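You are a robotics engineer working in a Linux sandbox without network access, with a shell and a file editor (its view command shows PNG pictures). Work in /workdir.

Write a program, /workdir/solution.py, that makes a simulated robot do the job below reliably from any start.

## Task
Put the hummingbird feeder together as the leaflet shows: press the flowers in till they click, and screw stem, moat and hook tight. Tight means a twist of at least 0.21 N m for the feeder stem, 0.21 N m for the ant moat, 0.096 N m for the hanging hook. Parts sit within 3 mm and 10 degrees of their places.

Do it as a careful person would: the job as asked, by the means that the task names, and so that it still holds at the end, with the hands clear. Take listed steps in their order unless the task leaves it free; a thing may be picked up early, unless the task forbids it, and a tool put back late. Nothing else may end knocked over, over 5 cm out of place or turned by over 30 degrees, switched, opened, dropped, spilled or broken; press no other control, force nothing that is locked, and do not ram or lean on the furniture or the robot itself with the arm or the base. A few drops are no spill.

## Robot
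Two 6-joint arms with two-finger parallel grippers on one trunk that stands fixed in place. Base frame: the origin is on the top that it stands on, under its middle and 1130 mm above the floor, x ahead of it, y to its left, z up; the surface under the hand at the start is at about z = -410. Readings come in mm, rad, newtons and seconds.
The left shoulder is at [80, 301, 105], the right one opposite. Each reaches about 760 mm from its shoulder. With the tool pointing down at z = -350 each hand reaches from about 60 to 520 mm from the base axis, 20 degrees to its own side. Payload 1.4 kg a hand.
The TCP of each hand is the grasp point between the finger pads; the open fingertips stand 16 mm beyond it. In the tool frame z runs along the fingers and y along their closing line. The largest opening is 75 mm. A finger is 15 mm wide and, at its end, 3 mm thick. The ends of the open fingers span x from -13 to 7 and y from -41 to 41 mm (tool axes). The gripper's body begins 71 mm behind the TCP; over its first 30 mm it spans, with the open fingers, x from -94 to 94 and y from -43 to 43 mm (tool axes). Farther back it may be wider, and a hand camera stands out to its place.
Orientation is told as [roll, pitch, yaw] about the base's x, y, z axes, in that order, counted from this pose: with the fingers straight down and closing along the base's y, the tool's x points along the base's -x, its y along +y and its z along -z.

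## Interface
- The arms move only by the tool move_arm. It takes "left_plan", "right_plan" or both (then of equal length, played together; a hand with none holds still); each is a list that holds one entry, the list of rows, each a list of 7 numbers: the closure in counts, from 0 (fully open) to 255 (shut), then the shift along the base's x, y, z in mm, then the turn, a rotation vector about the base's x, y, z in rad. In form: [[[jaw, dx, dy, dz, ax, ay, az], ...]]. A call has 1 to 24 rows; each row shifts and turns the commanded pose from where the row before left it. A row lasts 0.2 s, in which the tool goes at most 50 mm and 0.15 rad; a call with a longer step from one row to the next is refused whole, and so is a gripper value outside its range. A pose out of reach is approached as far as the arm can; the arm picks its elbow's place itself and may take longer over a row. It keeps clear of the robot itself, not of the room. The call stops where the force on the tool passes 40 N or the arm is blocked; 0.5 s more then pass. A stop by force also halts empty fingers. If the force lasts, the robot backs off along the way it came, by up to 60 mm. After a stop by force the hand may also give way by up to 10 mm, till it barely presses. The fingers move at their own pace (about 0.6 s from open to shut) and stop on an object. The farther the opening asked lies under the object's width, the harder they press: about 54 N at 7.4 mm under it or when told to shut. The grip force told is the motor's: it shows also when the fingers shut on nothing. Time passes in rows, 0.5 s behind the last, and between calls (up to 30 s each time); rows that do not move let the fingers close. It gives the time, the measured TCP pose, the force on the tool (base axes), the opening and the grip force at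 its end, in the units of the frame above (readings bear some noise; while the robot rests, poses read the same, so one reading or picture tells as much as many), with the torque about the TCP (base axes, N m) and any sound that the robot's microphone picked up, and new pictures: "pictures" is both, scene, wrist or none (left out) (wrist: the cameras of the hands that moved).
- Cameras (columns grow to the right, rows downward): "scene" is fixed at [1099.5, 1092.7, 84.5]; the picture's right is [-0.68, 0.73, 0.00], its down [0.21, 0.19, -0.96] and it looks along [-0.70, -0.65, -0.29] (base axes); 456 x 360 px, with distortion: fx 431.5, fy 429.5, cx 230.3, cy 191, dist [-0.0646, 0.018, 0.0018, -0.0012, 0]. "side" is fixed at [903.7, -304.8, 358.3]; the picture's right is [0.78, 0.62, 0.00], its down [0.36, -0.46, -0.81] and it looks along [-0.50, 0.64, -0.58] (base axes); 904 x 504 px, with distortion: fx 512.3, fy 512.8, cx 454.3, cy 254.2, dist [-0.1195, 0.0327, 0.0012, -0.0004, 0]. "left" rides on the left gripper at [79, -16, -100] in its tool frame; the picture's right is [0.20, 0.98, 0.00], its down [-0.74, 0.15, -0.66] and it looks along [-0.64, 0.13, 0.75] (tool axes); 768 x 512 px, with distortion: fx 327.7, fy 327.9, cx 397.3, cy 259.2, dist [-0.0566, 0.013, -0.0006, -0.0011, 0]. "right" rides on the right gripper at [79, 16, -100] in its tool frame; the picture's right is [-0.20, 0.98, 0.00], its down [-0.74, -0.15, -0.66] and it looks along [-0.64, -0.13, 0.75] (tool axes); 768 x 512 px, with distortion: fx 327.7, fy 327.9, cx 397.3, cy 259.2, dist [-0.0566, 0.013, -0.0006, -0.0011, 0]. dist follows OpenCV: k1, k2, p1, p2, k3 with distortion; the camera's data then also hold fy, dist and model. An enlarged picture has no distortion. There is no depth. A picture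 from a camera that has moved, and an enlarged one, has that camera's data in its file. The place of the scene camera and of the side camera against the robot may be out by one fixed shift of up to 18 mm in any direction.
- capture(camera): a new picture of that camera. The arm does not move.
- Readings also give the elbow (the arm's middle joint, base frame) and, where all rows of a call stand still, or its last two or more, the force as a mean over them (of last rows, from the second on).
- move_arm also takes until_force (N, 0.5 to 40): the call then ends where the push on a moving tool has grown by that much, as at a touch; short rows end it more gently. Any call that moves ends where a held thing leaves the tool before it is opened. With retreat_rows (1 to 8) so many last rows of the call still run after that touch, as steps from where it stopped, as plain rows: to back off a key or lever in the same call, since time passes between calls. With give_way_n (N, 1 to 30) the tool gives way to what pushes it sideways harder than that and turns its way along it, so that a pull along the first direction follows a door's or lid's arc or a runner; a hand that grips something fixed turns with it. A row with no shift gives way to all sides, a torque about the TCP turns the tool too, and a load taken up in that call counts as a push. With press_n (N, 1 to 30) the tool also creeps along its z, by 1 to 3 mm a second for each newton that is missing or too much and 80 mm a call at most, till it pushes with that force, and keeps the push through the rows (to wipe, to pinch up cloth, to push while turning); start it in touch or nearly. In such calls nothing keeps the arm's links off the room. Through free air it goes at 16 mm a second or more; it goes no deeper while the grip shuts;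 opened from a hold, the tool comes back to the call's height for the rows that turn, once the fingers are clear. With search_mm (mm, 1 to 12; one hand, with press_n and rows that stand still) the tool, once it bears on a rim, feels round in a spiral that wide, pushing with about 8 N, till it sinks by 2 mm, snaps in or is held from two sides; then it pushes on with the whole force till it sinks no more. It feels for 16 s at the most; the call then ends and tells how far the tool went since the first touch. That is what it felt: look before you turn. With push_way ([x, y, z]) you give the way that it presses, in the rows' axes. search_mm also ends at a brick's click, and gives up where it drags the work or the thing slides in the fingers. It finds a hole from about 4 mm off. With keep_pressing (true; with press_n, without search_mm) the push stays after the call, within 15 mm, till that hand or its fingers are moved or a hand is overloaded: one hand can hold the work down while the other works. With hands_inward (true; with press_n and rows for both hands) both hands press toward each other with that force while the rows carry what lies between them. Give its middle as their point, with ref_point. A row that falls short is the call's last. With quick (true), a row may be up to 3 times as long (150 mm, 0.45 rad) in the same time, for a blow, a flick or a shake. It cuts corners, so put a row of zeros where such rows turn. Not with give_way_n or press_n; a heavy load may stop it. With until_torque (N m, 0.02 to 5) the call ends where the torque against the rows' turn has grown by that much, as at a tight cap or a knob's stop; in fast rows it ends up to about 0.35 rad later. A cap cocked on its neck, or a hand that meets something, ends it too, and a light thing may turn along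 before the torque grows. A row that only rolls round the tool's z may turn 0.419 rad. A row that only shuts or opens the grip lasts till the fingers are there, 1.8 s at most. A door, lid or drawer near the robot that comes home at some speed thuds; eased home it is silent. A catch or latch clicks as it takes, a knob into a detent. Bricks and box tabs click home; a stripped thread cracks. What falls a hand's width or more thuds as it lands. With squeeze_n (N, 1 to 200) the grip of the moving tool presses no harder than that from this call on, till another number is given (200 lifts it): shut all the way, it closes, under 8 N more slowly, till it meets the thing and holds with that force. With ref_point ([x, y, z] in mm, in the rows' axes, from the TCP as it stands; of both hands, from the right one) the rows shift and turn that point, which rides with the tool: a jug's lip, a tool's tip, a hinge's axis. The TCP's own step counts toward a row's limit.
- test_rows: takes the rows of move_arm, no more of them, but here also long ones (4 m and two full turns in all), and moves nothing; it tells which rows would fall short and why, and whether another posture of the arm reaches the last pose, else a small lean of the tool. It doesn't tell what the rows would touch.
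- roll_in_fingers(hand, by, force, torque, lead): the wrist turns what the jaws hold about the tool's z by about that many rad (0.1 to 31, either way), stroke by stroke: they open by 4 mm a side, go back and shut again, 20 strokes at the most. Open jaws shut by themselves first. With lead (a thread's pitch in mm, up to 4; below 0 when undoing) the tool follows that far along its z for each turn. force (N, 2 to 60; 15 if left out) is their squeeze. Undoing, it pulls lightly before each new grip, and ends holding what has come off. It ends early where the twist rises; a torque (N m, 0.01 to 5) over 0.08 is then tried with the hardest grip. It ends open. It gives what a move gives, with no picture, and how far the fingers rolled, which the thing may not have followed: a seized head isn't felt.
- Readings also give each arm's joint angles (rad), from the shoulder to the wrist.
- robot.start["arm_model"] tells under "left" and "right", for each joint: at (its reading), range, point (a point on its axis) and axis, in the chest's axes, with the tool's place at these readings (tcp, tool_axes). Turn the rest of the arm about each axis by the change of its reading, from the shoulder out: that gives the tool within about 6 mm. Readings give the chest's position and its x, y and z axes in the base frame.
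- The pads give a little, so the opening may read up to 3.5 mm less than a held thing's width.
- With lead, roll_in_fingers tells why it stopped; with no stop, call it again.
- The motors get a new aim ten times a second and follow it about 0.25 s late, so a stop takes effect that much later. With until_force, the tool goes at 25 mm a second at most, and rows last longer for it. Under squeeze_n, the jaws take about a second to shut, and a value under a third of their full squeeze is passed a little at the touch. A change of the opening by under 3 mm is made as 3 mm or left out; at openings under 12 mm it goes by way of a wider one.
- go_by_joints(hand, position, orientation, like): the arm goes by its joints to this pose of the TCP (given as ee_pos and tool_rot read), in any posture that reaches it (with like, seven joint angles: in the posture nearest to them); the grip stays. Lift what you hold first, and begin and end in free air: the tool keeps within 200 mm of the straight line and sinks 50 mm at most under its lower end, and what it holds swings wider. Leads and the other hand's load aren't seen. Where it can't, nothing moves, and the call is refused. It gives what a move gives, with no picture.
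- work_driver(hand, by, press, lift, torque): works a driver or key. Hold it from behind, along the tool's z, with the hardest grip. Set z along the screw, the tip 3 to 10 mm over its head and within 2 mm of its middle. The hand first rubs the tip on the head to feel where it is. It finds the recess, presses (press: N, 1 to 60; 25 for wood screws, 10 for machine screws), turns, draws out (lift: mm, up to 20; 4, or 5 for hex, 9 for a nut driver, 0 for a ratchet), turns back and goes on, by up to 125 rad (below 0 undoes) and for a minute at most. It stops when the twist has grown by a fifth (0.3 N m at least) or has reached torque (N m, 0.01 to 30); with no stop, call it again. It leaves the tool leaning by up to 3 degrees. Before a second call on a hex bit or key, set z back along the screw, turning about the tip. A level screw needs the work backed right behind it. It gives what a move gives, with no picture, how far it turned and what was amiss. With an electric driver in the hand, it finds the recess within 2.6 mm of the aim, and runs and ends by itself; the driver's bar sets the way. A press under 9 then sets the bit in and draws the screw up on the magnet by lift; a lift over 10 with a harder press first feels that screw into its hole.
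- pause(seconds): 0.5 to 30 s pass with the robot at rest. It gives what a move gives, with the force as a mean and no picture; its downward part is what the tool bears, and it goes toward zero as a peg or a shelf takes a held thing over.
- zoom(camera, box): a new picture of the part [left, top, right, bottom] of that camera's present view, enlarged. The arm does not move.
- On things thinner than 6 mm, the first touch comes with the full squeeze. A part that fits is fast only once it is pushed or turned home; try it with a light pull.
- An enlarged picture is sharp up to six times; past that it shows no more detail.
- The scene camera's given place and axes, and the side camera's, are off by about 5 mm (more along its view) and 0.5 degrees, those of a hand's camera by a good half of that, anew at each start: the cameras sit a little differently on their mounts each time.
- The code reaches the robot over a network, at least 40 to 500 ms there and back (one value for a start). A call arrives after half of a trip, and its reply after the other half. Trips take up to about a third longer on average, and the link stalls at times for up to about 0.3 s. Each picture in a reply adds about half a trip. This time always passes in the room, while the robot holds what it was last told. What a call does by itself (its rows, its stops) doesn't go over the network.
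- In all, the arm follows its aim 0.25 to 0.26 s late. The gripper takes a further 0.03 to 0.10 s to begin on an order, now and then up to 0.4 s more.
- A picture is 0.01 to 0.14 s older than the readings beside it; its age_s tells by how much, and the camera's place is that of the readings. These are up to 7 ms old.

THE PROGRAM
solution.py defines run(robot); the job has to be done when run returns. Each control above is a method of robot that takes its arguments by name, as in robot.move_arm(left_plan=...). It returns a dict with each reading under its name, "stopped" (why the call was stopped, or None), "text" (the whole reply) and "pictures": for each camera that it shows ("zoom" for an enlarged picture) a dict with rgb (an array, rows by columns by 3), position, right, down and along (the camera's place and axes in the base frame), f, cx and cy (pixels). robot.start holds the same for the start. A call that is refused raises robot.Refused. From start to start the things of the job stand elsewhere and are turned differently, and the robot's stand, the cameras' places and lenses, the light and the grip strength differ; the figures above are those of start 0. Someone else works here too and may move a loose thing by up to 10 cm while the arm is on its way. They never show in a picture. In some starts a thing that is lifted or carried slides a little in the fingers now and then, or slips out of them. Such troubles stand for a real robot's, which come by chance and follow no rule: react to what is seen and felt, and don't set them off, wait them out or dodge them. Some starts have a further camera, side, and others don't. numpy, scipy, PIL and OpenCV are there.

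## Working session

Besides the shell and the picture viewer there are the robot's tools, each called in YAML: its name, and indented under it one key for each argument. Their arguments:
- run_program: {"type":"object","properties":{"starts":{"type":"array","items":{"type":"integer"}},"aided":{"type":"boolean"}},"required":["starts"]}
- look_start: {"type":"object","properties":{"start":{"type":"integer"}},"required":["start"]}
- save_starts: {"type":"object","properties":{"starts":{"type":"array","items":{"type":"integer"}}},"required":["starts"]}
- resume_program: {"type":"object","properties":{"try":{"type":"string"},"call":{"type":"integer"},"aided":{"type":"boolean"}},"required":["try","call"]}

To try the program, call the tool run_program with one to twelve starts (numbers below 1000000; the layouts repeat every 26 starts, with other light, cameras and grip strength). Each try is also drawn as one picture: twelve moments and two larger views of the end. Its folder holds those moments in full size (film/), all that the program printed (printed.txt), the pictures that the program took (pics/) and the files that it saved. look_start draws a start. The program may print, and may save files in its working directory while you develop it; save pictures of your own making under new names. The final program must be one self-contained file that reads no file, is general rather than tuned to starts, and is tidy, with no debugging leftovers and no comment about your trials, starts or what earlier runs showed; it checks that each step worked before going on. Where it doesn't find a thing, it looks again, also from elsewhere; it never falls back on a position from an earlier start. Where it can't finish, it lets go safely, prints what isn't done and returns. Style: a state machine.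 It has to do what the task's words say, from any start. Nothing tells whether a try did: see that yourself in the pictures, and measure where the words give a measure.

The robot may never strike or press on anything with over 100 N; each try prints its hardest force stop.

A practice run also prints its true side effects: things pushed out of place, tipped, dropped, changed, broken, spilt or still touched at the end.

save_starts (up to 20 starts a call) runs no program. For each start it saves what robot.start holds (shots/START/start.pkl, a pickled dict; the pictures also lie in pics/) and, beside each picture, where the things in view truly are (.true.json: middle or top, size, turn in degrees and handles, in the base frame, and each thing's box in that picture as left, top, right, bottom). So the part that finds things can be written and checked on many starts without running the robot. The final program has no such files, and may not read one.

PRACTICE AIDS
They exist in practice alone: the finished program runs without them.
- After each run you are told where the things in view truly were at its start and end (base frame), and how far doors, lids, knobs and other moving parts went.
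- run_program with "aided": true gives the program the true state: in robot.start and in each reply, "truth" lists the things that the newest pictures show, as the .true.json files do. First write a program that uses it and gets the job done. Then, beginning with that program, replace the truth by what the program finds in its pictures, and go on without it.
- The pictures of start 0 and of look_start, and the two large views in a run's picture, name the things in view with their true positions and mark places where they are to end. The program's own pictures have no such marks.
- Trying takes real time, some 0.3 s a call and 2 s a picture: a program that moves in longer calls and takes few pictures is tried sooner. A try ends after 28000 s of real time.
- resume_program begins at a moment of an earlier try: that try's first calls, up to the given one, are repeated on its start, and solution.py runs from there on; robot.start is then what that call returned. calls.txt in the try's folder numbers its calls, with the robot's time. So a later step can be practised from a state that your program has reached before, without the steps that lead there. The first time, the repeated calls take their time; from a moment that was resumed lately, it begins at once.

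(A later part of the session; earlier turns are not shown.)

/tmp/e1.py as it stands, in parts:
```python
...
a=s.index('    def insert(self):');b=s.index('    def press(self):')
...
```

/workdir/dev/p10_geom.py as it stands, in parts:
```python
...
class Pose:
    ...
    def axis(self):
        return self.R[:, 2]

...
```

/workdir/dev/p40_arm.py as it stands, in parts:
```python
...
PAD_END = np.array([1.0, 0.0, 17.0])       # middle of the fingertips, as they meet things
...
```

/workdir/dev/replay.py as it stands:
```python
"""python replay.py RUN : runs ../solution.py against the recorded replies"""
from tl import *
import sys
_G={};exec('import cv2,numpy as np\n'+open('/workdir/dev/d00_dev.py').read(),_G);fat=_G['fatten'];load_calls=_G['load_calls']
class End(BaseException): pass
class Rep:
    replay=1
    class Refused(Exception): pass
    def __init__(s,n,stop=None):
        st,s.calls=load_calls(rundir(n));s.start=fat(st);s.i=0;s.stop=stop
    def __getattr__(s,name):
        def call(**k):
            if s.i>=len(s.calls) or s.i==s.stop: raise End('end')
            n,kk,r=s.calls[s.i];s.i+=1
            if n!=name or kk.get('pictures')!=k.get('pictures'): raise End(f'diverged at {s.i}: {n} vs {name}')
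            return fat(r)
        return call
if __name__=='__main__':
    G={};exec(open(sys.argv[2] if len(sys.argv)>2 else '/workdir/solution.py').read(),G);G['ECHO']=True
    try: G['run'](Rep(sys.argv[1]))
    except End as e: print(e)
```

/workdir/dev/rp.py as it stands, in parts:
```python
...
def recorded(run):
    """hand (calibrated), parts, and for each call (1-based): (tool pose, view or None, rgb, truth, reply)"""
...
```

```bash
cd /workdir/dev; cat > t20.py <<'EOF'
from rp import *
H,parts,C,get=recorded('28_220')
print(H.build.errors)
for i in range(436,447):
    tool,op,rep,T=C[i]
    st=[t for t in T if t['name'].endswith('stem')]
    print(i,tool.p,tool(PAD_END),np.degrees(tool.axis[:2]),op,rep.get('left_ft_force'),[ (t['centre'],t['foot_top_z']) for t in st])
ims=[]
for i in (438,440):
    v,rgb,tool=get(i)
    ims.append(rgb)
cv2.imwrite('/tmp/a.png',np.hstack(ims)[:,:,::-1])
EOF
python3 t20.py; grep -n "" ../runs/028_start220/calls.txt | sed -n 438,447p | cut -c1-400
```

```text
[0] survey [1, 2, 2, 4, 3, 6, 3, 2, 3, 5, 6, 4, 6, 3, 1] 12 3.29
[0] survey [1, 2, 2, 4, 3, 6, 2, 2, 3, 3, 6, 4, 6, 3, 1] 12 1.75
[11.57 -0.01  0.01  0.    0.01  0.   -0.08  0.02  0.06  0.    0.    0.01  0.    2.46  0.07  0.16  0.   -0.    0.  ]
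436 [ 539.76  272.14 -233.79] [ 541.72  272.04 -250.71] [ 9.92 -0.53] 40.2 [-1.5, -1.2, 0.6] [([535.0, 285.0, -361.0], [-410.0, -313.0])]
437 [ 541.79  273.31 -242.85] [ 543.83  273.21 -259.75] [10.16 -0.51] 40.2 [-1.9, -0.7, 2.0] [([535.0, 285.0, -361.0], [-410.0, -313.0])]
438 [ 541.79  273.31 -242.85] [ 543.83  273.21 -259.75] [10.16 -0.51] 40.2 None [([535.0, 285.0, -361.0], [-410.0, -313.0])]
439 [ 536.47  281.12 -297.89] [ 538.28  281.04 -314.83] [ 9.42 -0.42] 40.2 [-1.6, -0.5, 0.9] [([535.0, 285.0, -361.0], [-410.0, -313.0])]
440 [ 536.47  281.12 -297.89] [ 538.28  281.04 -314.83] [ 9.42 -0.42] 40.2 None [([535.0, 285.0, -361.0], [-410.0, -313.0])]
441 [ 538.29  281.66 -312.72] [ 540.14  281.6  -329.65] [ 9.56 -0.32] 40.2 [-2.6, -0.3, 1.1] [([535.0, 285.0, -361.0], [-410.0, -313.0])]
442 [ 541.18  282.08 -311.  ] [ 543.21  281.98 -327.91] [10.17 -0.46] 40.2 [-2.1, -0.7, 0.8] [([535.0, 285.0, -361.0], [-410.0, -313.0])]
443 [ 540.51  281.78 -314.4 ] [ 542.5   281.73 -331.31] [10.01 -0.3 ] 40.2 [-1.8, -0.9, 0.4] [([535.0, 285.0, -361.0], [-410.0, -313.0])]
444 [ 538.22  281.39 -326.02] [ 540.08  281.33 -342.94] [ 9.59 -0.33] 40.2 [-2.4, -0.1, 1.4] [([535.0, 285.0, -361.0], [-410.0, -313.0])]
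445 [ 537.96  281.67 -326.57] [ 539.79  281.62 -343.5 ] [ 9.51 -0.32] 0.0 [-1.9, 0.2, 1.1] [([979.0, 246.0, -1025.0], [-1076.0, -974.0])]
446 [ 538.89  281.13 -326.22] [ 540.78  281.1  -343.14] [ 9.67 -0.22] 0.0 [-0.3, 0.1, 1.1] [([1417.0, 208.0, -1118.0], [-1137.0, -1099.0])]
438:438 874.4 s capture
439:439 878.5 s move_arm
440:440 878.9 s capture
441:441 881.9 s move_arm
442:442 884.6 s move_arm
443:443 887.3 s move_arm
444:444 889.0 s move_arm
445:445 890.5 s move_arm
446:446 891.8 s move_arm
447:447 893.1 s move_arm
```

View /tmp/a.png

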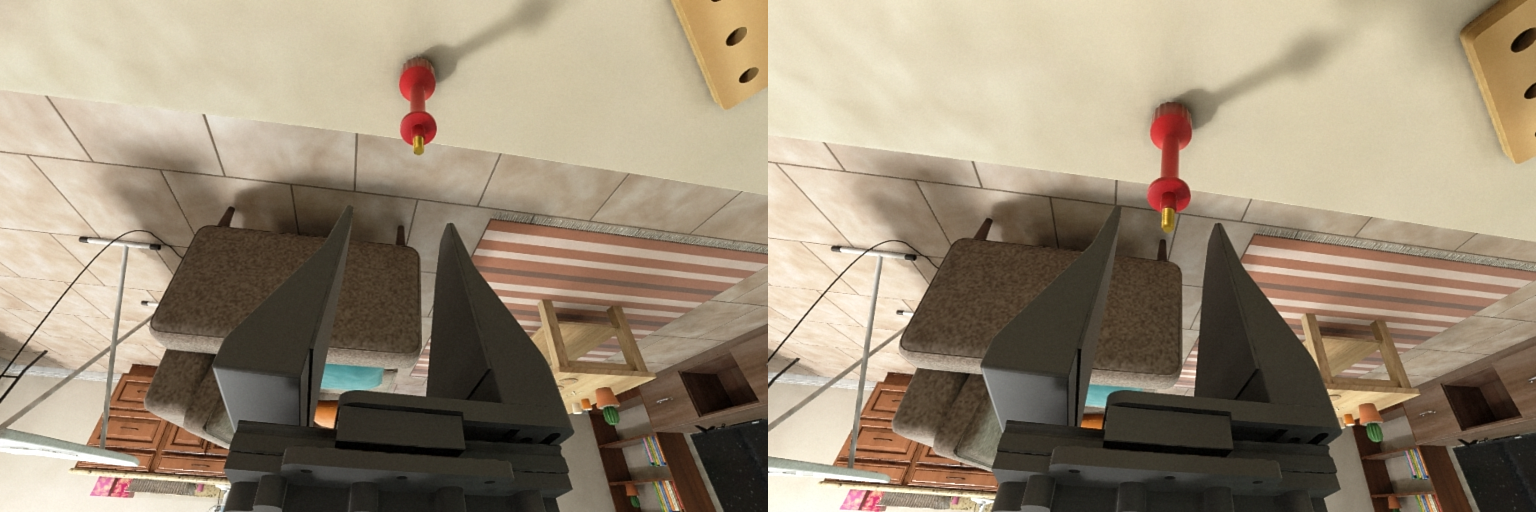

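```bash
cd /workdir/dev; for r in ../runs/02[5678]_start*; do awk -v r=$(basename $r) '/== GRASP stem/{f=1} f&&/at grasp/{a=$0} f&&/closed/{c=$0} f&&/held/{print r, a, "|", c, "|", $0; f=0}' $r/notes.txt; done | sed -e 's/  */ /g' -e 's/\[ /[/g' -e 's/ \]/]/g' | cut -c1-230
```

```text
025_start1 [263] at grasp [0.79 -0.42 0.44] T(551 284 z0 y57 t0) | [264] closed 21.10 T(551 284 z0 y57 t0) | [266] held 3 0.94 [0.33 -0.19 0.] [0.3 -0.08] T(553 284 z41 y57 t0) [550.85 273.17 42.32]
025_start12 [288] at grasp [-0.7 -0.18 -0.86] T(535 285 z0 y91 t0) | [289] closed 20.50 T(534 285 z1 y91 t1) | [291] held 3 0.92 [0.89 -0.51 -0.01] [0.97 0.18] T(543 285 z41 y91 t2) [561.55 281.32 41.74]
025_start12 [357] at grasp [-0.13 -0.38 -0.49] T(564 322 z-36 y106 t92) | [358] closed 8.70 T(564 322 z-36 y118 t92) | [360] held 3 1.00 [1.16 -0.91 -0.02] [-0.41 0.97] T(565 322 z2 y118 t93) [534.33 295.72 51.09]
025_start12 [397] at grasp [0.72 0.35 0.14] T(285 563 z-36 y-127 t92) | [398] closed 8.70 T(284 563 z-36 y-127 t92) | [400] held 3 0.87 [-0.08 0.04 -0.] [-0.39 -0.51] T(284 562 z6 y-127 t92) [335.17 530.97 54.24]
025_start12 [435] at grasp [0.28 0.1 -0.35] T(229 512 z-36 y-106 t92) | [436] closed 8.70 T(229 513 z-36 y-106 t92) | [438] held 3 0.89 [-0.86 -0.13 -0.] [-0. -0.01] T(227 511 z8 y-107 t92) [286.42 494.27 56.76]
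025_start12 [474] at grasp [-0.92 -1.01 -0.05] T(236 512 z-36 y-105 t92) | [475] closed 8.70 T(236 514 z-36 y-107 t92) | [477] held 3 0.90 [-0.31 0.22 0.] [0.17 0.44] T(235 513 z8 y-108 t92) [292.37 493.39 56.87]
025_start12 [512] at grasp [-1.25 -1.1 -0.16] T(238 514 z-36 y47 t92) | [513] closed 8.70 T(239 516 z-36 y-1 t92) | [515] held 3 0.90 [-0.34 -0.01 0.] [0.04 0.11] T(239 516 z7 y-10 t92) [296.68 496.51 55.19]
025_start12 [573] at grasp [-0.04 -0.67 -0.42] T(239 520 z-36 y-63 t92) | [574] closed 8.70 T(240 521 z-36 y-96 t92) | [576] held 3 0.89 [-0.2 -0.23 0.] [0.04 0.11] T(240 521 z8 y-98 t92) [297.71 502.17 55.96]
025_start12 [612] at grasp [-0.65 -0.61 -0.16] T(241 524 z-36 y-107 t92) | [613] closed 8.70 T(242 525 z-36 y-108 t92) | [615] held 3 0.90 [-0.04 0.04 0.] [0.18 0.5] T(241 525 z8 y-108 t92) [299.67 506.5 55.79]
025_start12 [650] at grasp [-0.28 -0.41 0.06] T(238 517 z-36 y-108 t92) | [651] closed 8.70 T(238 518 z-36 y-108 t92) | [653] held 3 0.91 [0.22 -0.02 0.] [0.24 0.65] T(238 518 z8 y-109 t92) [296.85 499.23 55.9]
025_start12 [690] at grasp [0.17 -0.2 -0.1] T(243 519 z-36 y-108 t92) | [691] closed 8.70 T(243 520 z-36 y-108 t92) | [693] held 3 0.90 [-0.63 0.16 0.] [-0. -0.] T(242 519 z8 y-109 t92) [300.21 500.18 55.9]
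025_start17 [351] at grasp [-3.1 0.17 0.17] T(472 257 z0 y92 t0) | [352] closed 20.60 T(472 257 z1 y91 t1) | [354] held 3 0.84 [0.43 -0.82 0.] [-1.22 -0.63] T(471 258 z41 y92 t2) [467.66 250.44 41.65]
025_start17 [397] at grasp [0.6 -0.24 0.8] T(385 196 z-36 y-35 t92) | [398] closed 9.00 T(385 195 z-36 y-35 t92) | [400] held 3 0.91 [-0.15 -0.87 0.] [-0.01 0.03] T(385 198 z5 y-35 t92) [404.86 234.79 59.31]
025_start17 [416] at grasp [0.33 -0.11 -0.04] T(423 240 z0 y-136 t0) | [417] closed 20.80 T(423 240 z0 y-136 t0) | [419] held 3 0.92 [1.51 -0.11 0.] [-0.4 -1.18] T(424 240 z42 y-136 t1) [419.58 233.15 43.39]
025_start20 [301] at grasp [0.44 -0.03 -1.36] T(518 322 z0 y90 t0) | [302] closed 20.50 T(518 322 z0 y90 t0) | [304] held 3 0.95 [-0.1 0.23 0.] [0.06 0.2] T(521 322 z42 y90 t0) [523.48 321.16 42.38]
025_start20 [370] at grasp [0.61 -0.35 0.09] T(551 371 z-36 y122 t92) | [371] closed 8.60 T(551 372 z-36 y122 t92) | [373] held 3 0.93 [-0.1 -0.53 0.01] [-0.04 0.09] T(551 372 z4 y122 t93) [510.06 346.48 56.04]
025_start20 [409] at grasp [0.69 0.71 0.66] T(245 593 z-36 y-112 t92) | [410] closed 8.60 T(246 593 z-36 y-113 t92) | [412] held 3 0.92 [0.24 0.1 0.] [0.26 0.51] T(246 594 z7 y-113 t92) [290.57 570.79 54.55]
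025_start20 [448] at grasp [0.82 0.94 -0.62] T(251 517 z-36 y-106 t92) | [449] closed 8.60 T(251 517 z-36 y-106 t92) | [451] held 3 0.88 [-0.06 0.04 0.] [0.12 0.33] T(251 517 z8 y-107 t92) [298.02 498.79 55.41]
025_start20 [487] at grasp [-0.9 -0.68 1.11] T(311 452 z-36 y121 t92) | [488] closed 8.60 T(315 453 z-36 y-179 t92) | [490] held 3 0.75 [1.11 -0.28 0.] [-0.64 -0.02] T(315 453 z6 y-178 t92) [310.37 501. 63.85]
025_start20 [525] at grasp [-0.81 -0.65 0.35] T(244 516 z-36 y67 t92) | [526] closed 8.60 T(245 518 z-36 y66 t92) | [528] held 3 0.89 [-0.21 0.15 0.] [0.17 0.44] T(244 519 z8 y66 t92) [290.67 501.1 55.27]
025_start20 [563] at grasp [1.38 1. 0.56] T(251 521 z-36 y49 t92) | [564] closed 8.60 T(251 522 z-36 y50 t92) | [566] held 3 0.87 [0.13 0.2 0.] [0.26 0.72] T(251 521 z7 y52 t92) [297.57 503.85 54.22]
025_start20 [602] at grasp [0.07 0.24 0.69] T(312 452 z-36 y-174 t92) | [603] closed 8.60 T(313 452 z-36 y-174 t92) | [605] held 3 0.90 [0.29 -0.35 0.] [-0.35 -0.05] T(314 453 z7 y-174 t92) [307.78 500.71 55.71]
025_start20 [640] at grasp [-1.7 -0.73 0.96] T(315 447 z-36 y-170 t92) | [641] closed 8.60 T(318 448 z-36 y-170 t92) | [643] held 3 0.89 [0.39 -0.67 0.] [-0.19 -0.03] T(315 446 z7 y-170 t92) [307.92 494.65 55.66]
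025_start20 [678] at grasp [0.83 0.03 -0.15] T(311 445 z-36 y-170 t92) | [679] closed 8.60 T(313 446 z-36 y-170 t92) | [681] held 3 0.89 [-0.27 -0.78 0.] [-0.23 -0.05] T(312 445 z8 y-170 t92) [306. 493.29 56.16]
025_start20 [716] at grasp [-1.96 -1.44 -0.04] T(310 446 z-36 y-170 t92) | [717] closed 8.60 T(312 447 z-36 y-170 t92) | [719] held 3 0.89 [0.18 -1.11 0.] [-0.19 -0.04] T(311 446 z7 y-170 t92) [304.2 492.95 55.42]
025_start20 [754] at grasp [0.33 0.16 -0.06] T(303 443 z-36 y-173 t92) | [755] closed 8.60 T(306 444 z-36 y-173 t92) | [757] held 3 0.88 [0.02 -0.82 0.] [-0.26 -0.04] T(306 444 z7 y-173 t92) [300.66 491.9 56.07]
025_start20 [792] at grasp [0.21 -0.17 0.61] T(299 442 z-36 y-174 t92) | [793] closed 8.60 T(300 442 z-36 y-175 t92) | [795] held 3 0.89 [0.09 -0.41 0.] [-0.33 -0.04] T(301 442 z8 y-174 t92) [294.28 488.93 57.03]
025_start20 [830] at grasp [0.71 0.38 0.27] T(304 441 z-36 y-173 t92) | [831] closed 8.60 T(306 442 z-36 y-173 t92) | [833] held 3 0.90 [-0.14 -0.55 0.] [-0.21 -0.04] T(307 442 z7 y-173 t92) [299.66 489.93 56.1]
025_start20 [868] at grasp [0.4 0.25 -0.21] T(305 443 z-36 y-173 t92) | [869] closed 8.60 T(306 443 z-36 y-174 t92) | [871] held 3 0.87 [0.03 -1.25 0.] [-0.2 -0.03] T(307 443 z8 y-174 t92) [301.06 490.25 56.02]
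025_start20 [906] at grasp [0.05 -0.5 0.07] T(301 443 z-36 y-177 t92) | [907] closed 8.60 T(301 443 z-36 y-177 t92) | [909] held 3 0.87 [0.07 -0.71 0.] [-0.26 -0.03] T(302 444 z8 y-177 t92) [294.81 491.38 56.37]
025_start20 [944] at grasp [1.26 0.72 -0.12] T(306 445 z-36 y-176 t92) | [945] closed 8.60 T(306 445 z-36 y-176 t92) | [947] held 3 0.90 [0.29 -0.7 0.] [-0.13 -0.02] T(307 446 z7 y-176 t92) [301.16 493.11 55.58]
025_start20 [982] at grasp [0.39 0.4 0.34] T(303 446 z-36 y74 t92) | [983] closed 8.60 T(303 446 z-36 y74 t92) | [985] held 3 0.92 [0.2 -0.49 0.] [-0.35 -0.04] T(303 446 z7 y86 t92) [298.52 493.58 56.19]
025_start20 [1020] at grasp [-0.48 -0.29 0.22] T(308 445 z-36 y49 t92) | [1021] closed 8.60 T(309 446 z-36 y68 t92) | [1023] held 3 0.88 [0.38 -0.62 0.] [-0.35 -0.05] T(310 446 z8 y81 t92) [303.38 494.38 56.23]
025_start20 [1056] at grasp [0.38 0.33 0.34] T(308 444 z-36 y39 t92) | [1057] closed 8.60 T(308 444 z-36 y37 t92) | [1059] held 3 0.88 [0.17 -0.6 0.] [-0.29 -0.05] T(308 444 z8 y39 t92) [301.67 491.48 55.85]
025_start20 [1094] at grasp [-0.18 -0.53 -0.33] T(304 443 z-36 y17 t92) | [1095] closed 8.60 T(305 443 z-36 y17 t92) | [1097] held 3 0.89 [0.17 -0.65 0.] [-0.28 -0.04] T(305 443 z7 y16 t92) [298.67 491.37 55.97]
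025_start20 [1132] at grasp [-1.82 -0.84 0.38] T(298 441 z-36 y9 t92) | [1133] closed 8.60 T(300 441 z-36 y10 t92) | [1135] held 3 0.83 [-0.02 -0.73 0.] [0.08 0.01] T(303 443 z8 y10 t92) [296.1 489.23 56.79]
025_start20 [1170] at grasp [-0.63 -0.25 0.09] T(307 444 z-36 y11 t92) | [1171] closed 8.60 T(308 444 z-36 y11 t92) | [1173] held 3 0.89 [-0.04 -0.61 0.] [-0.1 -0.02] T(309 445 z8 y11 t92) [302.61 492.23 56.51]
025_start20 [1208] at grasp [-2.56 -1.73 0.05] T(305 443 z-36 y10 t92) | [1209] closed 8.60 T(309 444 z-36 y12 t92) | [1211] held 3 0.92 [0.03 -0.61 0.] [-0.24 -0.04] T(309 444 z8 y12 t92) [302.38 492.05 57.]
025_start20 [1246] at grasp [1.04 0.67 -0.59] T(311 445 z-36 y17 t92) | [1247] closed 8.60 T(314 445 z-36 y22 t92) | [1249] held 3 0.89 [0.12 -0.45 0.] [-0.32 -0.06] T(313 445 z8 y21 t92) [304.7 492.53 56.57]
025_start20 [1284] at grasp [0.65 0.53 0.79] T(301 442 z-36 y11 t92) | [1285] closed 8.60 T(302 443 z-36 y11 t92) | [1287] held 3 0.94 [0.15 -1.02 0.] [-0.03 -0.01] T(303 442 z7 y10 t92) [296.84 489.32 55.27]
025_start20 [1323] at grasp [-0.16 -0.22 -0.08] T(307 443 z-36 y12 t92) | [1324] closed 8.60 T(309 444 z-36 y12 t92) | [1326] held 3 0.90 [0.09 -0.7 0.] [-0.18 -0.03] T(309 444 z7 y12 t92) [302.67 491.8 55.41]
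025_start20 [1361] at grasp [0.85 0.1 -0.19] T(305 442 z-36 y11 t92) | [1362] closed 8.60 T(305 442 z-36 y11 t92) | [1364] held 3 0.88 [0.22 -0.72 0.] [-0.23 -0.04] T(305 443 z8 y11 t92) [298.33 490.01 56.35]
025_start20 [1399] at grasp [0.41 -0.17 0.53] T(301 444 z-36 y8 t92) | [1400] closed 8.60 T(303 444 z-36 y8 t92) | [1402] held 3 0.90 [0.19 -0.8 0.] [-0.2 -0.02] T(304 444 z7 y8 t92) [298.11 491.75 55.89]
025_start20 [1438] at grasp [-0.65 -0.56 0.32] T(314 445 z-36 y14 t92) | [1439] closed 8.60 T(316 446 z-36 y15 t92) | [1441] held 3 0.87 [-0.02 -0.74 0.] [-0.36 -0.07] T(316 445 z8 y15 t92) [307.14 493.6 56.12]
025_start20 [1476] at grasp [-0.21 -0.29 0.37] T(309 444 z-36 y14 t92) | [1477] closed 8.60 T(309 444 z-36 y14 t92) | [1479] held 3 0.90 [0.04 -1.06 0.] [-0.17 -0.03] T(309 444 z8 y13 t92) [301.98 491.63 56.68]
025_start20 [1514] at grasp [0.16 0.16 -1.25] T(312 444 z-36 y20 t92) | [1515] closed 8.60 T(312 444 z-36 y19 t92) | [1517] held 3 0.89 [0.35 -0.58 0.] [-0.42 -0.08] T(312 444 z7 y19 t92) [304.68 490.85 56.05]
025_start20 [1552] at grasp [-0.3 0.01 0.24] T(299 442 z-36 y9 t92) | [1553] closed 8.60 T(299 442 z-36 y9 t92) | [1555] held 3 0.90 [0.23 -0.62 0.] [-0.18 -0.02] T(300 443 z7 y8 t92) [294.39 489.66 55.82]
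025_start20 [1590] at grasp [0.69 0.42 -0.29] T(298 441 z-36 y8 t92) | [1591] closed 8.60 T(298 442 z-36 y7 t92) | [1593] held 3 0.90 [-0.04 -0.44 0.] [-0.24 -0.03] T(301 443 z7 y7 t92) [295.04 490.47 55.16]
025_start20 [1628] at grasp [0.5 -1.37 0.72] T(299 441 z-36 y7 t92) | [1629] closed 8.60 T(299 441 z-36 y6 t92) | [1631] held 3 0.89 [-0.11 -1. 0.] [-0.51 -0.06] T(300 442 z8 y6 t92) [293.33 489.39 55.84]
025_start20 [1666] at grasp [-0.98 -0.53 0.44] T(302 444 z-36 y7 t92) | [1667] closed 8.60 T(303 445 z-36 y6 t92) | [1669] held 3 0.90 [0.22 -0.47 0.] [-0.16 -0.02] T(304 445 z7 y6 t92) [298.36 492.38 56.17]
025_start20 [1704] at grasp [1.99 0.82 0.89] T(312 444 z-36 y11 t92) | [1705] closed 8.60 T(312 444 z-36 y11 t92) | [1707] held 3 0.90 [0.12 -0.51 0.] [-0.2 -0.04] T(312 443 z7 y11 t92) [304. 490.41 56.09]
025_start20 [1742] at grasp [1.21 0.47 -0.05] T(303 442 z-36 y8 t92) | [1743] closed 8.60 T(302 442 z-36 y7 t92) | [1745] held 3 0.88 [-0.1 -0.5 0.] [-0.36 -0.05] T(302 442 z8 y7 t92) [295.18 488.77 55.95]
025_start20 [1782] at grasp [1.05 0.12 0.28] T(311 443 z-36 y10 t92) | [1783] closed 8.60 T(312 443 z-36 y10 t92) | [1785] held 3 0.91 [0.29 -0.31 0.] [-0.32 -0.06] T(311 443 z7 y10 t92) [302.36 490.55 55.31]
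025_start20 [1820] at grasp [-0.2 -0.18 0.52] T(300 440 z-36 y7 t92) | [1821] closed 8.60 T(300 440 z-36 y7 t92) | [1823] held 3 0.84 [0.08 -0.28 0.] [0.08 0.01] T(302 442 z8 y7 t92) [294.84 489.3 56.04]
025_start20 [1858] at grasp [-1.08 -0.22 0.05] T(310 443 z-36 y10 t92) | [1859] closed 8.60 T(312 443 z-36 y10 t92) | [1861] held 3 0.89 [-0.02 -0.67 0.] [-0.22 -0.04] T(311 443 z8 y10 t92) [304.08 489.61 56.52]
025_start20 [1896] at grasp [-0.69 -0.33 0.43] T(317 445 z-36 y13 t92) | [1897] closed 8.60 T(320 446 z-36 y13 t92) | [1899] held 3 0.87 [0.11 -0.65 0.] [-0.13 -0.03] T(320 446 z7 y13 t92) [310.8 493.07 56.32]
025_start20 [1934] at grasp [1.38 1.01 -0.34] T(299 443 z-36 y6 t92) | [1935] closed 8.60 T(298 443 z-36 y6 t92) | [1937] held 3 0.88 [0.22 -0.64 0.] [-0.22 -0.02] T(300 444 z8 y6 t92) [294.06 490.3 56.44]
025_start20 [1972] at grasp [0.48 0.24 -0.28] T(299 443 z-36 y5 t92) | [1973] closed 8.60 T(298 443 z-36 y4 t92) | [1975] held 3 0.89 [0.24 -0.84 0.] [-0.26 -0.03] T(299 443 z8 y4 t92) [293.64 489.93 56.57]
025_start20 [2011] at grasp [-2.53 -1.65 -0.13] T(309 441 z-36 y10 t92) | [2012] closed 8.60 T(312 442 z-36 y10 t92) | [2014] held 3 0.87 [0.32 -1.37 0.] [-0.48 -0.09] T(313 442 z8 y10 t92) [304.47 489.47 56.08]
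025_start20 [2049] at grasp [1. 0.99 -0.19] T(307 440 z-36 y9 t92) | [2050] closed 8.60 T(308 440 z-36 y9 t92) | [2052] held 3 0.84 [0.1 -0.87 0.] [0.07 0.02] T(309 440 z7 y9 t92) [300.04 487.03 56.44]
025_start20 [2087] at grasp [0.15 -0.59 0.65] T(315 445 z-36 y12 t92) | [2088] closed 8.60 T(316 445 z-36 y12 t92) | [2090] held 3 0.90 [0.28 -0.44 0.] [-0.39 -0.08] T(316 445 z8 y12 t92) [306.84 492.84 55.99]
025_start20 [2125] at grasp [0.23 0.4 -0.49] T(304 442 z-36 y7 t92) | [2126] closed 8.60 T(305 443 z-36 y7 t92) | [2128] held 3 0.89 [0.02 -0.86 0.] [-0.2 -0.03] T(304 442 z8 y7 t92) [298.48 489.05 56.61]
025_start20 [2166] at grasp [1.02 -0.46 0.64] T(317 445 z-36 y12 t92) | [2167] closed 8.60 T(318 445 z-36 y12 t92) | [2169] held 3 0.90 [0.29 -1.02 0.] [-0.12 -0.02] T(317 445 z7 y12 t92) [308.43 491.8 55.79]
025_start20 [2204] at grasp [-0.53 -0.84 -0.59] T(309 443 z-36 y11 t92) | [2205] closed 8.60 T(310 444 z-36 y11 t92) | [2207] held 3 0.87 [0.09 -0.93 0.] [-0.42 -0.07] T(310 444 z7 y11 t92) [302.7 491.16 55.46]
025_start20 [2242] at grasp [0.12 0.58 -0.6] T(299 442 z-36 y7 t92) | [2243] closed 8.60 T(300 443 z-36 y7 t92) | [2245] held 3 0.88 [0.39 -0.94 0.] [-0.27 -0.02] T(301 443 z8 y6 t92) [295.16 489.75 56.69]
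025_start20 [2287] at grasp [0.03 -0.18 -0.3] T(301 442 z-36 y7 t92) | [2288] closed 8.60 T(301 442 z-36 y7 t92) | [2290] held 3 0.90 [0.43 -1. 0.] [-0.11 -0.01] T(303 443 z7 y7 t92) [296.77 490.01 55.84]
025_start20 [2325] at grasp [-0.07 0.16 0.23] T(312 448 z-36 y8 t92) | [2326] closed 8.60 T(313 449 z-36 y8 t92) | [2328] held 3 0.89 [0.44 -0.74 0.] [-0.2 -0.02] T(314 448 z7 y8 t92) [308.22 495.17 55.37]
025_start20 [2363] at grasp [0.68 0.54 -0.13] T(309 443 z-36 y10 t92) | [2364] closed 8.60 T(309 443 z-36 y10 t92) | [2366] held 3 0.89 [0.12 -0.42 0.] [-0.24 -0.04] T(309 443 z7 y10 t92) [300.81 490.81 55.51]
025_start20 [2402] at grasp [-0.39 -0.56 0.67] T(316 446 z-36 y12 t92) | [2403] closed 8.60 T(318 446 z-36 y12 t92) | [2405] held 3 0.89 [0.16 -1.07 0.] [-0.12 -0.03] T(317 445 z7 y12 t92) [308.27 492.29 56.08]
025_start20 [2440] at grasp [0.92 0.28 -0.38] T(316 445 z-36 y14 t92) | [2441] closed 8.60 T(318 445 z-36 y14 t92) | [2443] held 3 0.89 [0.27 -0.34 0.] [-0.29 -0.06] T(318 445 z7 y13 t92) [308.5 492.34 55.56]
025_start20 [2478] at grasp [0.12 -0.64 0.26] T(313 443 z-36 y15 t92) | [2479] closed 8.60 T(314 443 z-36 y15 t92) | [2481] held 3 0.88 [0.21 -1.08 0.] [-0.06 -0.01] T(314 443 z6 y15 t92) [305.09 490.47 55.04]
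025_start20 [2516] at grasp [-0.17 -0.52 -0.31] T(306 442 z-36 y12 t92) | [2517] closed 8.60 T(307 443 z-36 y12 t92) | [2519] held 3 0.90 [-0.03 -0.62 0.] [-0.32 -0.05] T(307 443 z7 y12 t92) [300. 490.19 55.16]
< truncated lines 73-266 >
...2 z-36 y10 t92) | [9967] held 3 0.81 [0.2 -0.64 0.] [0.09 0.02] T(311 442 z7 y10 t92) [303.03 489.8 55.64]
025_start20 [10003] at grasp [-0. 0.07 1.29] T(305 442 z-36 y8 t92) | [10004] closed 8.60 T(306 442 z-36 y7 t92) | [10006] held 3 0.86 [0.21 -1.21 0.] [-0.21 -0.03] T(307 443 z8 y8 t92) [300.75 489.63 56.64]
025_start20 [10041] at grasp [-0.28 0.11 -0.11] T(304 442 z-36 y7 t92) | [10042] closed 8.60 T(305 442 z-36 y7 t92) | [10044] held 3 0.88 [0.07 -0.37 0.] [-0.4 -0.07] T(305 442 z8 y8 t92) [297.93 490.31 56.86]
025_start20 [10079] at grasp [-0.84 -0.3 -0.05] T(300 442 z-36 y4 t92) | [10080] closed 8.60 T(301 442 z-36 y4 t92) | [10082] held 3 0.87 [0.06 -1.15 0.] [-0.19 -0.02] T(304 443 z7 y4 t92) [297.13 490.82 55.55]
025_start20 [10117] at grasp [-0.29 -0.03 -0.48] T(308 442 z-36 y8 t92) | [10118] closed 8.60 T(309 443 z-36 y7 t92) | [10120] held 3 0.87 [0.21 -0.94 0.] [-0.28 -0.05] T(308 442 z8 y8 t92) [300.83 488.73 57.17]
025_start20 [10155] at grasp [0.09 1.01 -0.11] T(312 444 z-36 y9 t92) | [10156] closed 8.60 T(311 444 z-36 y9 t92) | [10158] held 3 0.87 [0.34 -1.2 0.] [-0.05 -0.01] T(312 444 z7 y10 t92) [304.67 490.98 56.09]
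025_start20 [10194] at grasp [0.86 -0.43 -0.33] T(300 440 z-36 y5 t92) | [10195] closed 8.60 T(300 440 z-36 y4 t92) | [10197] held 3 0.85 [-0.04 -1.1 0.] [0.06 0.] T(302 441 z9 y4 t92) [293.99 488.2 57.73]
025_start20 [10233] at grasp [1.12 0.05 -0.38] T(309 443 z-36 y8 t92) | [10234] closed 8.60 T(310 443 z-36 y8 t92) | [10236] held 3 0.89 [0.27 -0.98 0.] [-0.15 -0.03] T(310 443 z7 y8 t92) [301.54 490.45 55.7]
025_start20 [10273] at grasp [-0.29 -0.37 0.54] T(316 445 z-36 y12 t92) | [10274] closed 8.60 T(319 445 z-36 y12 t92) | [10276] held 3 0.87 [0.34 -0.78 0.] [-0.15 -0.03] T(318 445 z8 y12 t92) [308.93 491.94 55.99]
025_start20 [10312] at grasp [-0.28 0.38 -0.07] T(299 440 z-36 y6 t92) | [10313] closed 8.60 T(301 440 z-36 y6 t92) | [10315] held 3 0.88 [0.08 -0.5 0.] [-0.33 -0.04] T(299 439 z8 y6 t92) [293.69 486.33 56.38]
025_start20 [10352] at grasp [-0.4 -0.39 0.03] T(313 446 z-36 y11 t92) | [10353] closed 8.60 T(314 446 z-36 y11 t92) | [10355] held 3 0.92 [0.31 -0.29 0.] [-0.08 -0.01] T(314 445 z7 y12 t92) [305.12 492.51 56.4]
025_start20 [10392] at grasp [0.66 0.16 0.04] T(303 443 z-36 y8 t92) | [10393] closed 8.60 T(303 443 z-36 y8 t92) | [10395] held 3 0.88 [0.39 -1.2 0.] [-0.18 -0.02] T(304 443 z7 y8 t92) [297.78 490.57 56.12]
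025_start20 [10430] at grasp [0.62 -0.74 -0.21] T(309 443 z-36 y9 t92) | [10431] closed 8.60 T(309 443 z-36 y9 t92) | [10433] held 3 0.88 [-0.02 -0.77 0.] [-0.25 -0.05] T(309 444 z7 y9 t92) [301.48 492.15 55.04]
025_start20 [10471] at grasp [1.1 1.22 0.37] T(299 439 z-36 y6 t92) | [10472] closed 8.60 T(298 439 z-36 y6 t92) | [10474] held 3 0.91 [0.13 -0.58 0.] [0.13 0.02] T(299 440 z9 y6 t92) [292.65 486.64 57.36]
025_start20 [10509] at grasp [0.16 0.02 1.03] T(307 442 z-36 y8 t92) | [10510] closed 8.60 T(307 442 z-36 y8 t92) | [10512] held 3 0.88 [0.15 -0.77 0.] [0.16 0.03] T(308 443 z7 y8 t92) [300.99 490.07 55.95]
025_start20 [10547] at grasp [0.15 -0.75 -0.16] T(306 439 z-36 y9 t92) | [10548] closed 8.60 T(306 439 z-36 y9 t92) | [10550] held 3 0.83 [-0.07 -0.41 0.] [0.04 0.01] T(309 440 z7 y9 t92) [299.83 487.64 56.2]
025_start20 [10585] at grasp [0.6 0.43 -0.46] T(313 444 z-36 y12 t92) | [10586] closed 8.60 T(313 444 z-36 y12 t92) | [10588] held 3 0.87 [0.25 -0.75 0.] [-0.15 -0.03] T(314 444 z9 y12 t92) [305.67 490.98 57.72]
025_start20 [10624] at grasp [0.57 0.23 0.31] T(304 442 z-36 y8 t92) | [10625] closed 8.60 T(305 442 z-36 y8 t92) | [10627] held 3 0.87 [0.18 -0.62 0.] [-0.22 -0.03] T(306 443 z8 y8 t92) [299.12 489.89 56.43]
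025_start20 [10662] at grasp [0.78 0.19 -0.45] T(296 440 z-36 y5 t92) | [10663] closed 8.60 T(297 440 z-36 y5 t92) | [10665] held 3 0.82 [-0. -0.56 0.01] [-0.67 -0.08] T(299 441 z8 y5 t92) [292.08 489.53 55.77]
025_start20 [10700] at grasp [1.33 0.25 0.49] T(298 442 z-36 y3 t92) | [10701] closed 8.60 T(298 442 z-36 y3 t92) | [10703] held 3 0.88 [0.04 -1.2 0.] [-0.32 -0.04] T(300 443 z7 y3 t92) [293.99 490.41 55.41]
025_start20 [10739] at grasp [1.03 0.24 -0.06] T(303 441 z-36 y5 t92) | [10740] closed 8.60 T(303 441 z-36 y5 t92) | [10742] held 3 0.86 [0.03 -0.36 0.] [0.04 0.01] T(305 442 z7 y5 t92) [296.72 489.17 56.37]
025_start20 [10778] at grasp [-0.13 -0.13 -0.38] T(302 442 z-36 y-2 t92) | [10779] closed 8.60 T(303 442 z-36 y-1 t92) | [10781] held 3 0.85 [0.18 -0.34 0.] [-0.08 -0.01] T(304 443 z8 y0 t92) [296.94 490.41 56.64]
025_start20 [10816] at grasp [0.77 0.07 0.5] T(316 444 z-36 y10 t92) | [10817] closed 8.60 T(315 444 z-36 y10 t92) | [10819] held 3 0.90 [0.17 -0.52 0.] [-0.24 -0.05] T(316 445 z6 y10 t92) [306.91 491.69 55.41]
025_start20 [10855] at grasp [-1.57 -1.19 0.02] T(311 444 z-36 y10 t92) | [10856] closed 8.60 T(313 444 z-36 y9 t92) | [10858] held 3 0.86 [-0.07 -0.7 0.] [-0.4 -0.07] T(313 444 z6 y10 t92) [305.12 492.36 54.86]
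025_start20 [10896] at grasp [-0.42 -0.55 0.1] T(306 443 z-36 y8 t92) | [10897] closed 8.60 T(307 443 z-36 y8 t92) | [10899] held 3 0.90 [-0.07 -0.63 0.] [-0.02 -0.01] T(308 443 z6 y8 t92) [300.1 490.97 55.15]
025_start20 [10934] at grasp [-1.83 -1.65 -0.59] T(306 443 z-36 y8 t92) | [10935] closed 8.60 T(309 443 z-36 y8 t92) | [10937] held 3 0.92 [0.04 -0.59 0.] [-0.34 -0.06] T(310 444 z8 y8 t92) [303.62 491.47 56.51]
025_start20 [10972] at grasp [0.79 0.11 0.12] T(314 445 z-36 y10 t92) | [10973] closed 8.60 T(314 445 z-36 y10 t92) | [10975] held 3 0.88 [0.28 -0.77 0.] [-0.06 -0.01] T(314 445 z6 y10 t92) [306.07 492.15 54.89]
025_start20 [11010] at grasp [0.87 -0.11 -0.36] T(301 442 z-36 y6 t92) | [11011] closed 8.60 T(301 442 z-36 y6 t92) | [11013] held 3 0.89 [-0.2 -0.48 0.] [-0.17 -0.03] T(302 443 z8 y6 t92) [295.76 490.39 56.12]
025_start20 [11065] at grasp [0.21 -0.6 0.22] T(462 -16 z0 y114 t0) | [11066] closed 46.90 T(463 -14 z0 y114 t0) | [11068] held 3 0.77 [1.29 -0.51 0.03] [-1.16 -0.58] T(463 -15 z40 y114 t1) [468.54 -20.04 39.97]
025_start22 [265] at grasp [1.46 0.17 0.68] T(549 366 z0 y60 t0) | [266] closed 20.30 T(549 366 z0 y59 t1) | [268] held 3 0.97 [0.95 0.26 -0.] [0.29 -0.77] T(547 366 z39 y59 t1) [541.35 365.34 41.11]
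025_start22 [305] at grasp [0.18 0.14 0.18] T(499 354 z0 y59 t0) | [306] closed 20.30 T(499 354 z0 y59 t0) | [308] held 3 0.93 [0.3 -0.15 0.] [-0.12 -0.5] T(497 354 z41 y59 t1) [491.52 354.13 42.42]
025_start3 [290] at grasp [-1.8 -0.12 -0.68] T(430 266 z0 y57 t0) | [291] closed 20.40 T(430 266 z0 y57 t0) | [293] held 3 0.93 [0.44 -0.89 0.] [-0.71 -0.02] T(432 266 z42 y57 t0) [432.21 267.58 42.44]
025_start3 [327] at grasp [-1.69 -0.32 -0.5] T(432 266 z0 y57 t0) | [328] closed 20.40 T(432 266 z0 y57 t0) | [330] held 3 0.92 [0.32 -1.15 0.] [-0.87 -0.1] T(434 266 z45 y57 t1) [434.26 267.39 45.42]
025_start6 [501] at grasp [0.33 -0.14 -0.03] T(531 256 z0 y64 t0) | [502] closed 20.20 T(531 256 z0 y64 t0) | [504] held 3 0.93 [0.14 -0.36 0.] [0.05 -0.27] T(532 256 z40 y64 t1) [531.19 243.91 41.59]
025_start8 [280] at grasp [-0.49 -0.1 0.2] T(538 317 z0 y99 t0) | [281] closed 21.10 T(538 317 z0 y99 t1) | [283] held 3 0.90 [-0.12 0.31 0.] [-0.16 0.02] T(539 317 z39 y99 t1) [536.06 323.6 39.62]
025_start8 [318] at grasp [-2.27 -0.32 1.52] T(476 314 z0 y99 t0) | [319] closed 20.70 T(476 314 z0 y99 t0) | [321] held 3 0.90 [0.53 -0.7 0.] [-0.57 -0.59] T(473 314 z41 y99 t1) [469.37 317.21 41.81]
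026_start12 [473] at grasp [1.05 -0.08 -0.44] T(535 285 z0 y91 t0) | [474] closed 20.50 T(533 284 z1 y91 t2) | [476] held 3 0.93 [2.08 -0.43 -0.] [0.95 -0.86] T(535 284 z37 y91 t2) [554.37 281.31 36.85]
026_start130 [476] at grasp [-1.28 -0.1 -1.46] T(470 305 z0 y86 t0) | [477] closed 20.30 T(470 305 z0 y86 t0) | [479] held 3 0.93 [0.36 -0.39 -0.] [-0.18 -0.33] T(471 305 z40 y86 t1) [471.18 300.7 41.36]
026_start131 [419] at grasp [-1.65 -0.53 -0.81] T(551 284 z0 y57 t0) | [420] closed 21.10 T(552 284 z1 y57 t1) | [422] held 3 0.89 [-1.41 0.06 0.] [-0.18 0.97] T(553 284 z41 y57 t2) [550.64 274.62 40.88]
026_start131 [464] at grasp [-0.61 0.43 -0.23] T(474 268 z-36 y104 t92) | [465] closed 8.90 T(475 268 z-36 y103 t92) | [467] held 3 0.88 [-0.2 -0.44 0.] [-0.01 0.09] T(472 268 z5 y102 t91) [517.09 267.22 54.54]
026_start131 [483] at grasp [-2.77 0.04 -0.25] T(403 183 z0 y-79 t0) | [484] closed 20.80 T(404 184 z0 y-79 t1) | [486] held 3 0.93 [-0.29 -1.16 0.] [-0.97 0.19] T(405 183 z43 y-79 t1) [402.62 173.34 43.09]
026_start144 [439] at grasp [0.14 -0.56 -0.34] T(365 246 z0 y122 t0) | [440] closed 20.30 T(366 246 z0 y122 t1) | [442] held 3 0.94 [-0.61 -1.12 0.] [-0.74 1.1] T(366 247 z43 y122 t1) [367.86 237.73 43.5]
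026_start144 [482] at grasp [-2.47 0.78 -0.36] T(302 215 z-36 y118 t92) | [483] closed 8.30 T(303 214 z-36 y118 t92) | [485] held 3 0.58 [-0.73 -1.18 0.] [-0.43 0.81] T(303 214 z4 y119 t82) [345.63 228.93 58.16]
026_start144 [502] at grasp [-0.57 0.41 -0.5] T(400 184 z0 y-28 t0) | [503] closed 20.30 T(400 183 z0 y-28 t0) | [505] held 3 0.94 [-0.64 -0.6 0.] [-0.26 0.88] T(400 183 z42 y-28 t0) [401.75 173.62 42.12]
026_start15 [452] at grasp [0.82 0.69 0.53] T(550 372 z0 y73 t0) | [453] closed 20.40 T(549 371 z1 y73 t1) | [455] held 3 0.91 [1.35 0.44 0.] [0.11 -1.05] T(546 371 z40 y73 t0) [544.55 366.48 40.65]
026_start151 [414] at grasp [-2.25 -0.84 0.15] T(545 272 z0 y92 t0) | [415] closed 20.30 T(547 272 z1 y92 t2) | [417] held 3 0.95 [-1.94 0.82 0.] [0.13 1.54] T(550 272 z44 y92 t2) [544.1 265.12 44.62]
026_start153 [479] at grasp [1.76 0.41 0.8] T(504 357 z0 y107 t0) | [480] closed 20.30 T(504 357 z0 y107 t1) | [482] held 3 0.97 [0.42 0.36 -0.] [0.64 -0.26] T(511 358 z38 y107 t1) [523.3 347.49 38.15]
027_start173 [388] at grasp [0.05 -0.12 -0.35] T(472 257 z0 y92 t0) | [389] closed 20.60 T(472 257 z0 y92 t0) | [391] held 3 0.92 [0.32 -0.33 0.] [-0.54 -0.89] T(469 257 z41 y92 t1) [460.87 248.98 42.55]
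027_start180 [410] at grasp [-0.25 -0.43 -0.12] T(550 261 z0 y106 t0) | [411] closed 20.50 T(551 261 z1 y106 t1) | [413] held 3 0.93 [-1.27 0.01 0.] [-0. 1.11] T(552 261 z40 y106 t2) [550.82 253.71 40.42]
027_start183 [426] at grasp [0.61 -0.23 -0.66] T(551 284 z0 y57 t0) | [427] closed 20.50 T(551 284 z0 y57 t0) | [429] held 3 0.94 [0.01 -0.27 0.] [0.12 -0.02] T(552 284 z40 y57 t1) [551.52 274.66 40.38]
027_start186 [417] at grasp [-0.32 0.03 -0.27] T(485 263 z0 y95 t0) | [418] closed 20.30 T(485 263 z0 y95 t0) | [420] held 3 0.89 [-0.25 -0.15 0.] [-0.22 0.13] T(486 263 z42 y95 t0) [491.75 263.42 42.22]
027_start189 [416] at grasp [-1.39 0.03 -1.03] T(482 257 z0 y69 t0) | [417] closed 20.50 T(482 257 z0 y69 t0) | [419] held 3 0.97 [0.34 -1.15 0.] [-0.99 -0.11] T(480 258 z43 y69 t1) [480.96 256.36 42.77]
027_start192 [384] at grasp [0.75 -0.44 -0.07] T(475 240 z0 y95 t0) | [385] closed 20.80 T(475 240 z0 y95 t0) | [387] held 3 0.91 [0.23 -0.23 0.] [-0.2 -0.11] T(475 240 z41 y95 t0) [476.58 230.32 41.85]
027_start195 [460] at grasp [-0.52 -0.26 -0.39] T(494 278 z0 y99 t0) | [461] closed 20.20 T(494 278 z0 y99 t0) | [463] held 3 0.92 [-0.14 -0.37 0.] [-0.41 -0.37] T(491 278 z42 y99 t1) [488.88 272.62 42.55]
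027_start197 [433] at grasp [0.26 -0.15 -0.09] T(550 372 z0 y73 t0) | [434] closed 20.20 T(550 372 z0 y73 t0) | [436] held 3 0.91 [-0.11 -0.05 0.] [-0.2 0.13] T(551 372 z40 y73 t1) [548.5 367.45 41.38]
027_start199 [440] at grasp [0.48 -0.31 0.21] T(472 257 z0 y92 t0) | [441] closed 20.70 T(472 258 z1 y92 t1) | [443] held 3 0.84 [0.72 -1.08 0.] [-1.35 -0.72] T(473 259 z41 y92 t2) [470.75 250.75 42.26]
027_start205 [475] at grasp [2.48 -0.1 0.61] T(504 357 z0 y107 t0) | [476] closed 20.10 T(504 357 z0 y107 t0) | [478] held 3 0.93 [0.42 0.09 -0.] [0.29 -0.26] T(509 358 z39 y107 t1) [521.48 348.53 39.09]
027_start207 [428] at grasp [1.4 0.11 0.33] T(473 293 z0 y117 t0) | [429] closed 20.90 T(473 293 z0 y117 t0) | [430] ! ['stopped in row 6 (left hand): the held thing left the tool; the commanded pose is now the measured one']
027_start207 [480] at grasp [1.07 -0.05 -0.63] T(534 292 z-36 y89 t92) | [481] closed 8.60 T(534 292 z-36 y89 t92) | [483] held 3 0.99 [-0.07 -0.2 0.01] [0.01 -0.15] T(534 292 z2 y88 t93) [490.99 289.43 53.93]
027_start207 [519] at grasp [-0.21 -0.27 -0.17] T(436 213 z-36 y173 t92) | [520] closed 9.00 T(437 213 z-36 y172 t92) | [522] held 3 0.96 [-0.24 -0.37 -0.] [0.18 -0.03] T(436 213 z6 y173 t92) [437.32 160.54 58.89]
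027_start207 [538] at grasp [-0.02 -0.07 0.33] T(393 179 z0 y173 t0) | [539] closed 20.90 T(393 179 z0 y173 t0) | [541] held 3 0.86 [-0.4 -0.73 0.] [-0.66 0.83] T(394 179 z39 y173 t0) [401.55 174.52 39.97]
027_start210 [373] at grasp [0.96 -0.33 1.] T(453 336 z0 y76 t0) | [374] closed 20.30 T(453 336 z0 y76 t1) | [376] held 3 0.92 [0.6 -0.91 0.] [-0.78 -0.5] T(453 337 z40 y76 t1) [453.2 331.77 40.32]
028_start208 [457] at grasp [0.37 -0.51 0.08] T(470 305 z0 y86 t0) | [458] closed 20.50 T(470 305 z0 y86 t0) | [460] held 3 0.96 [-0.06 -0.8 0.] [-0.79 0.26] T(472 305 z40 y86 t1) [473.84 300.63 40.5]
028_start211 [423] at grasp [-0.43 -0.31 -0.43] T(430 266 z0 y57 t0) | [424] closed 20.40 T(431 266 z0 y57 t1) | [426] held 3 0.93 [1.12 -1.22 0.] [-0.92 0.04] T(431 267 z43 y57 t1) [432.04 267.9 43.45]
028_start212 [426] at grasp [0.02 -0.88 -0.27] T(485 263 z0 y95 t0) | [427] closed 20.30 T(485 264 z0 y95 t0) | [429] held 3 0.91 [-0.11 -0.92 0.] [-0.72 0.33] T(488 263 z40 y95 t0) [493.06 263.18 40.73]
028_start215 [411] at grasp [-0.63 0.37 -0.45] T(482 257 z0 y69 t0) | [412] closed 20.50 T(482 257 z0 y69 t1) | [414] held 3 0.96 [-0.05 0.5 0.] [0.18 -0.05] T(481 257 z42 y69 t1) [482.74 257.39 41.97]
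028_start216 [431] at grasp [-0.44 -0.25 -0.24] T(538 317 z0 y99 t0) | [432] closed 20.80 T(538 317 z0 y99 t1) | [434] held 3 0.94 [-0.94 -0.76 0.] [-0.22 0.97] T(537 317 z41 y99 t2) [532.99 321.17 40.67]
028_start218 [448] at grasp [2.25 -0.18 -0.55] T(475 240 z0 y95 t0) | [449] closed 20.90 T(475 239 z0 y95 t1) | [451] held 3 0.95 [0.13 0.44 0.] [0.29 0.15] T(473 239 z42 y94 t1) [473.9 230.57 41.72]
028_start222 [461] at grasp [0.34 -0.68 0.65] T(365 246 z0 y122 t0) | [462] closed 20.50 T(365 246 z0 y122 t0) | [464] held 3 0.91 [-1.38 -0.54 0.] [-0.36 1.37] T(366 246 z42 y122 t0) [365.99 237.81 42.54]
028_start224 [438] at grasp [-0.02 0.03 0.35] T(474 279 z0 y94 t0) | [439] closed 20.80 T(474 279 z0 y94 t1) | [441] held 3 0.93 [0.5 -1.16 0.] [-0.95 -0.25] T(471 279 z40 y94 t1) [466.44 270.86 40.59]
028_start226 [423] at grasp [-0.24 0.17 -1.4] T(471 317 z0 y66 t0) | [424] closed 20.50 T(471 317 z0 y66 t0) | [426] held 3 0.89 [-0.44 -0.38 0.] [-0.12 0.09] T(472 317 z42 y66 t1) [475.99 314.35 41.84]
028_start228 [468] at grasp [-0.51 -0.24 -0.11] T(518 322 z0 y90 t0) | [469] closed 20.30 T(518 322 z0 y90 t0) | [471] held 3 0.93 [0.68 -0.79 0.] [-0.69 -0.2] T(520 322 z41 y90 t0) [523.01 319.95 41.2]
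028_start233 [449] at grasp [-0.42 0.38 0.03] T(473 293 z0 y117 t0) | [450] closed 20.90 T(473 293 z0 y117 t0) | [452] held 3 0.91 [-0.42 -0.01 0.] [-0.06 0.23] T(472 293 z41 y117 t1) [479.95 291.9 40.6]
```

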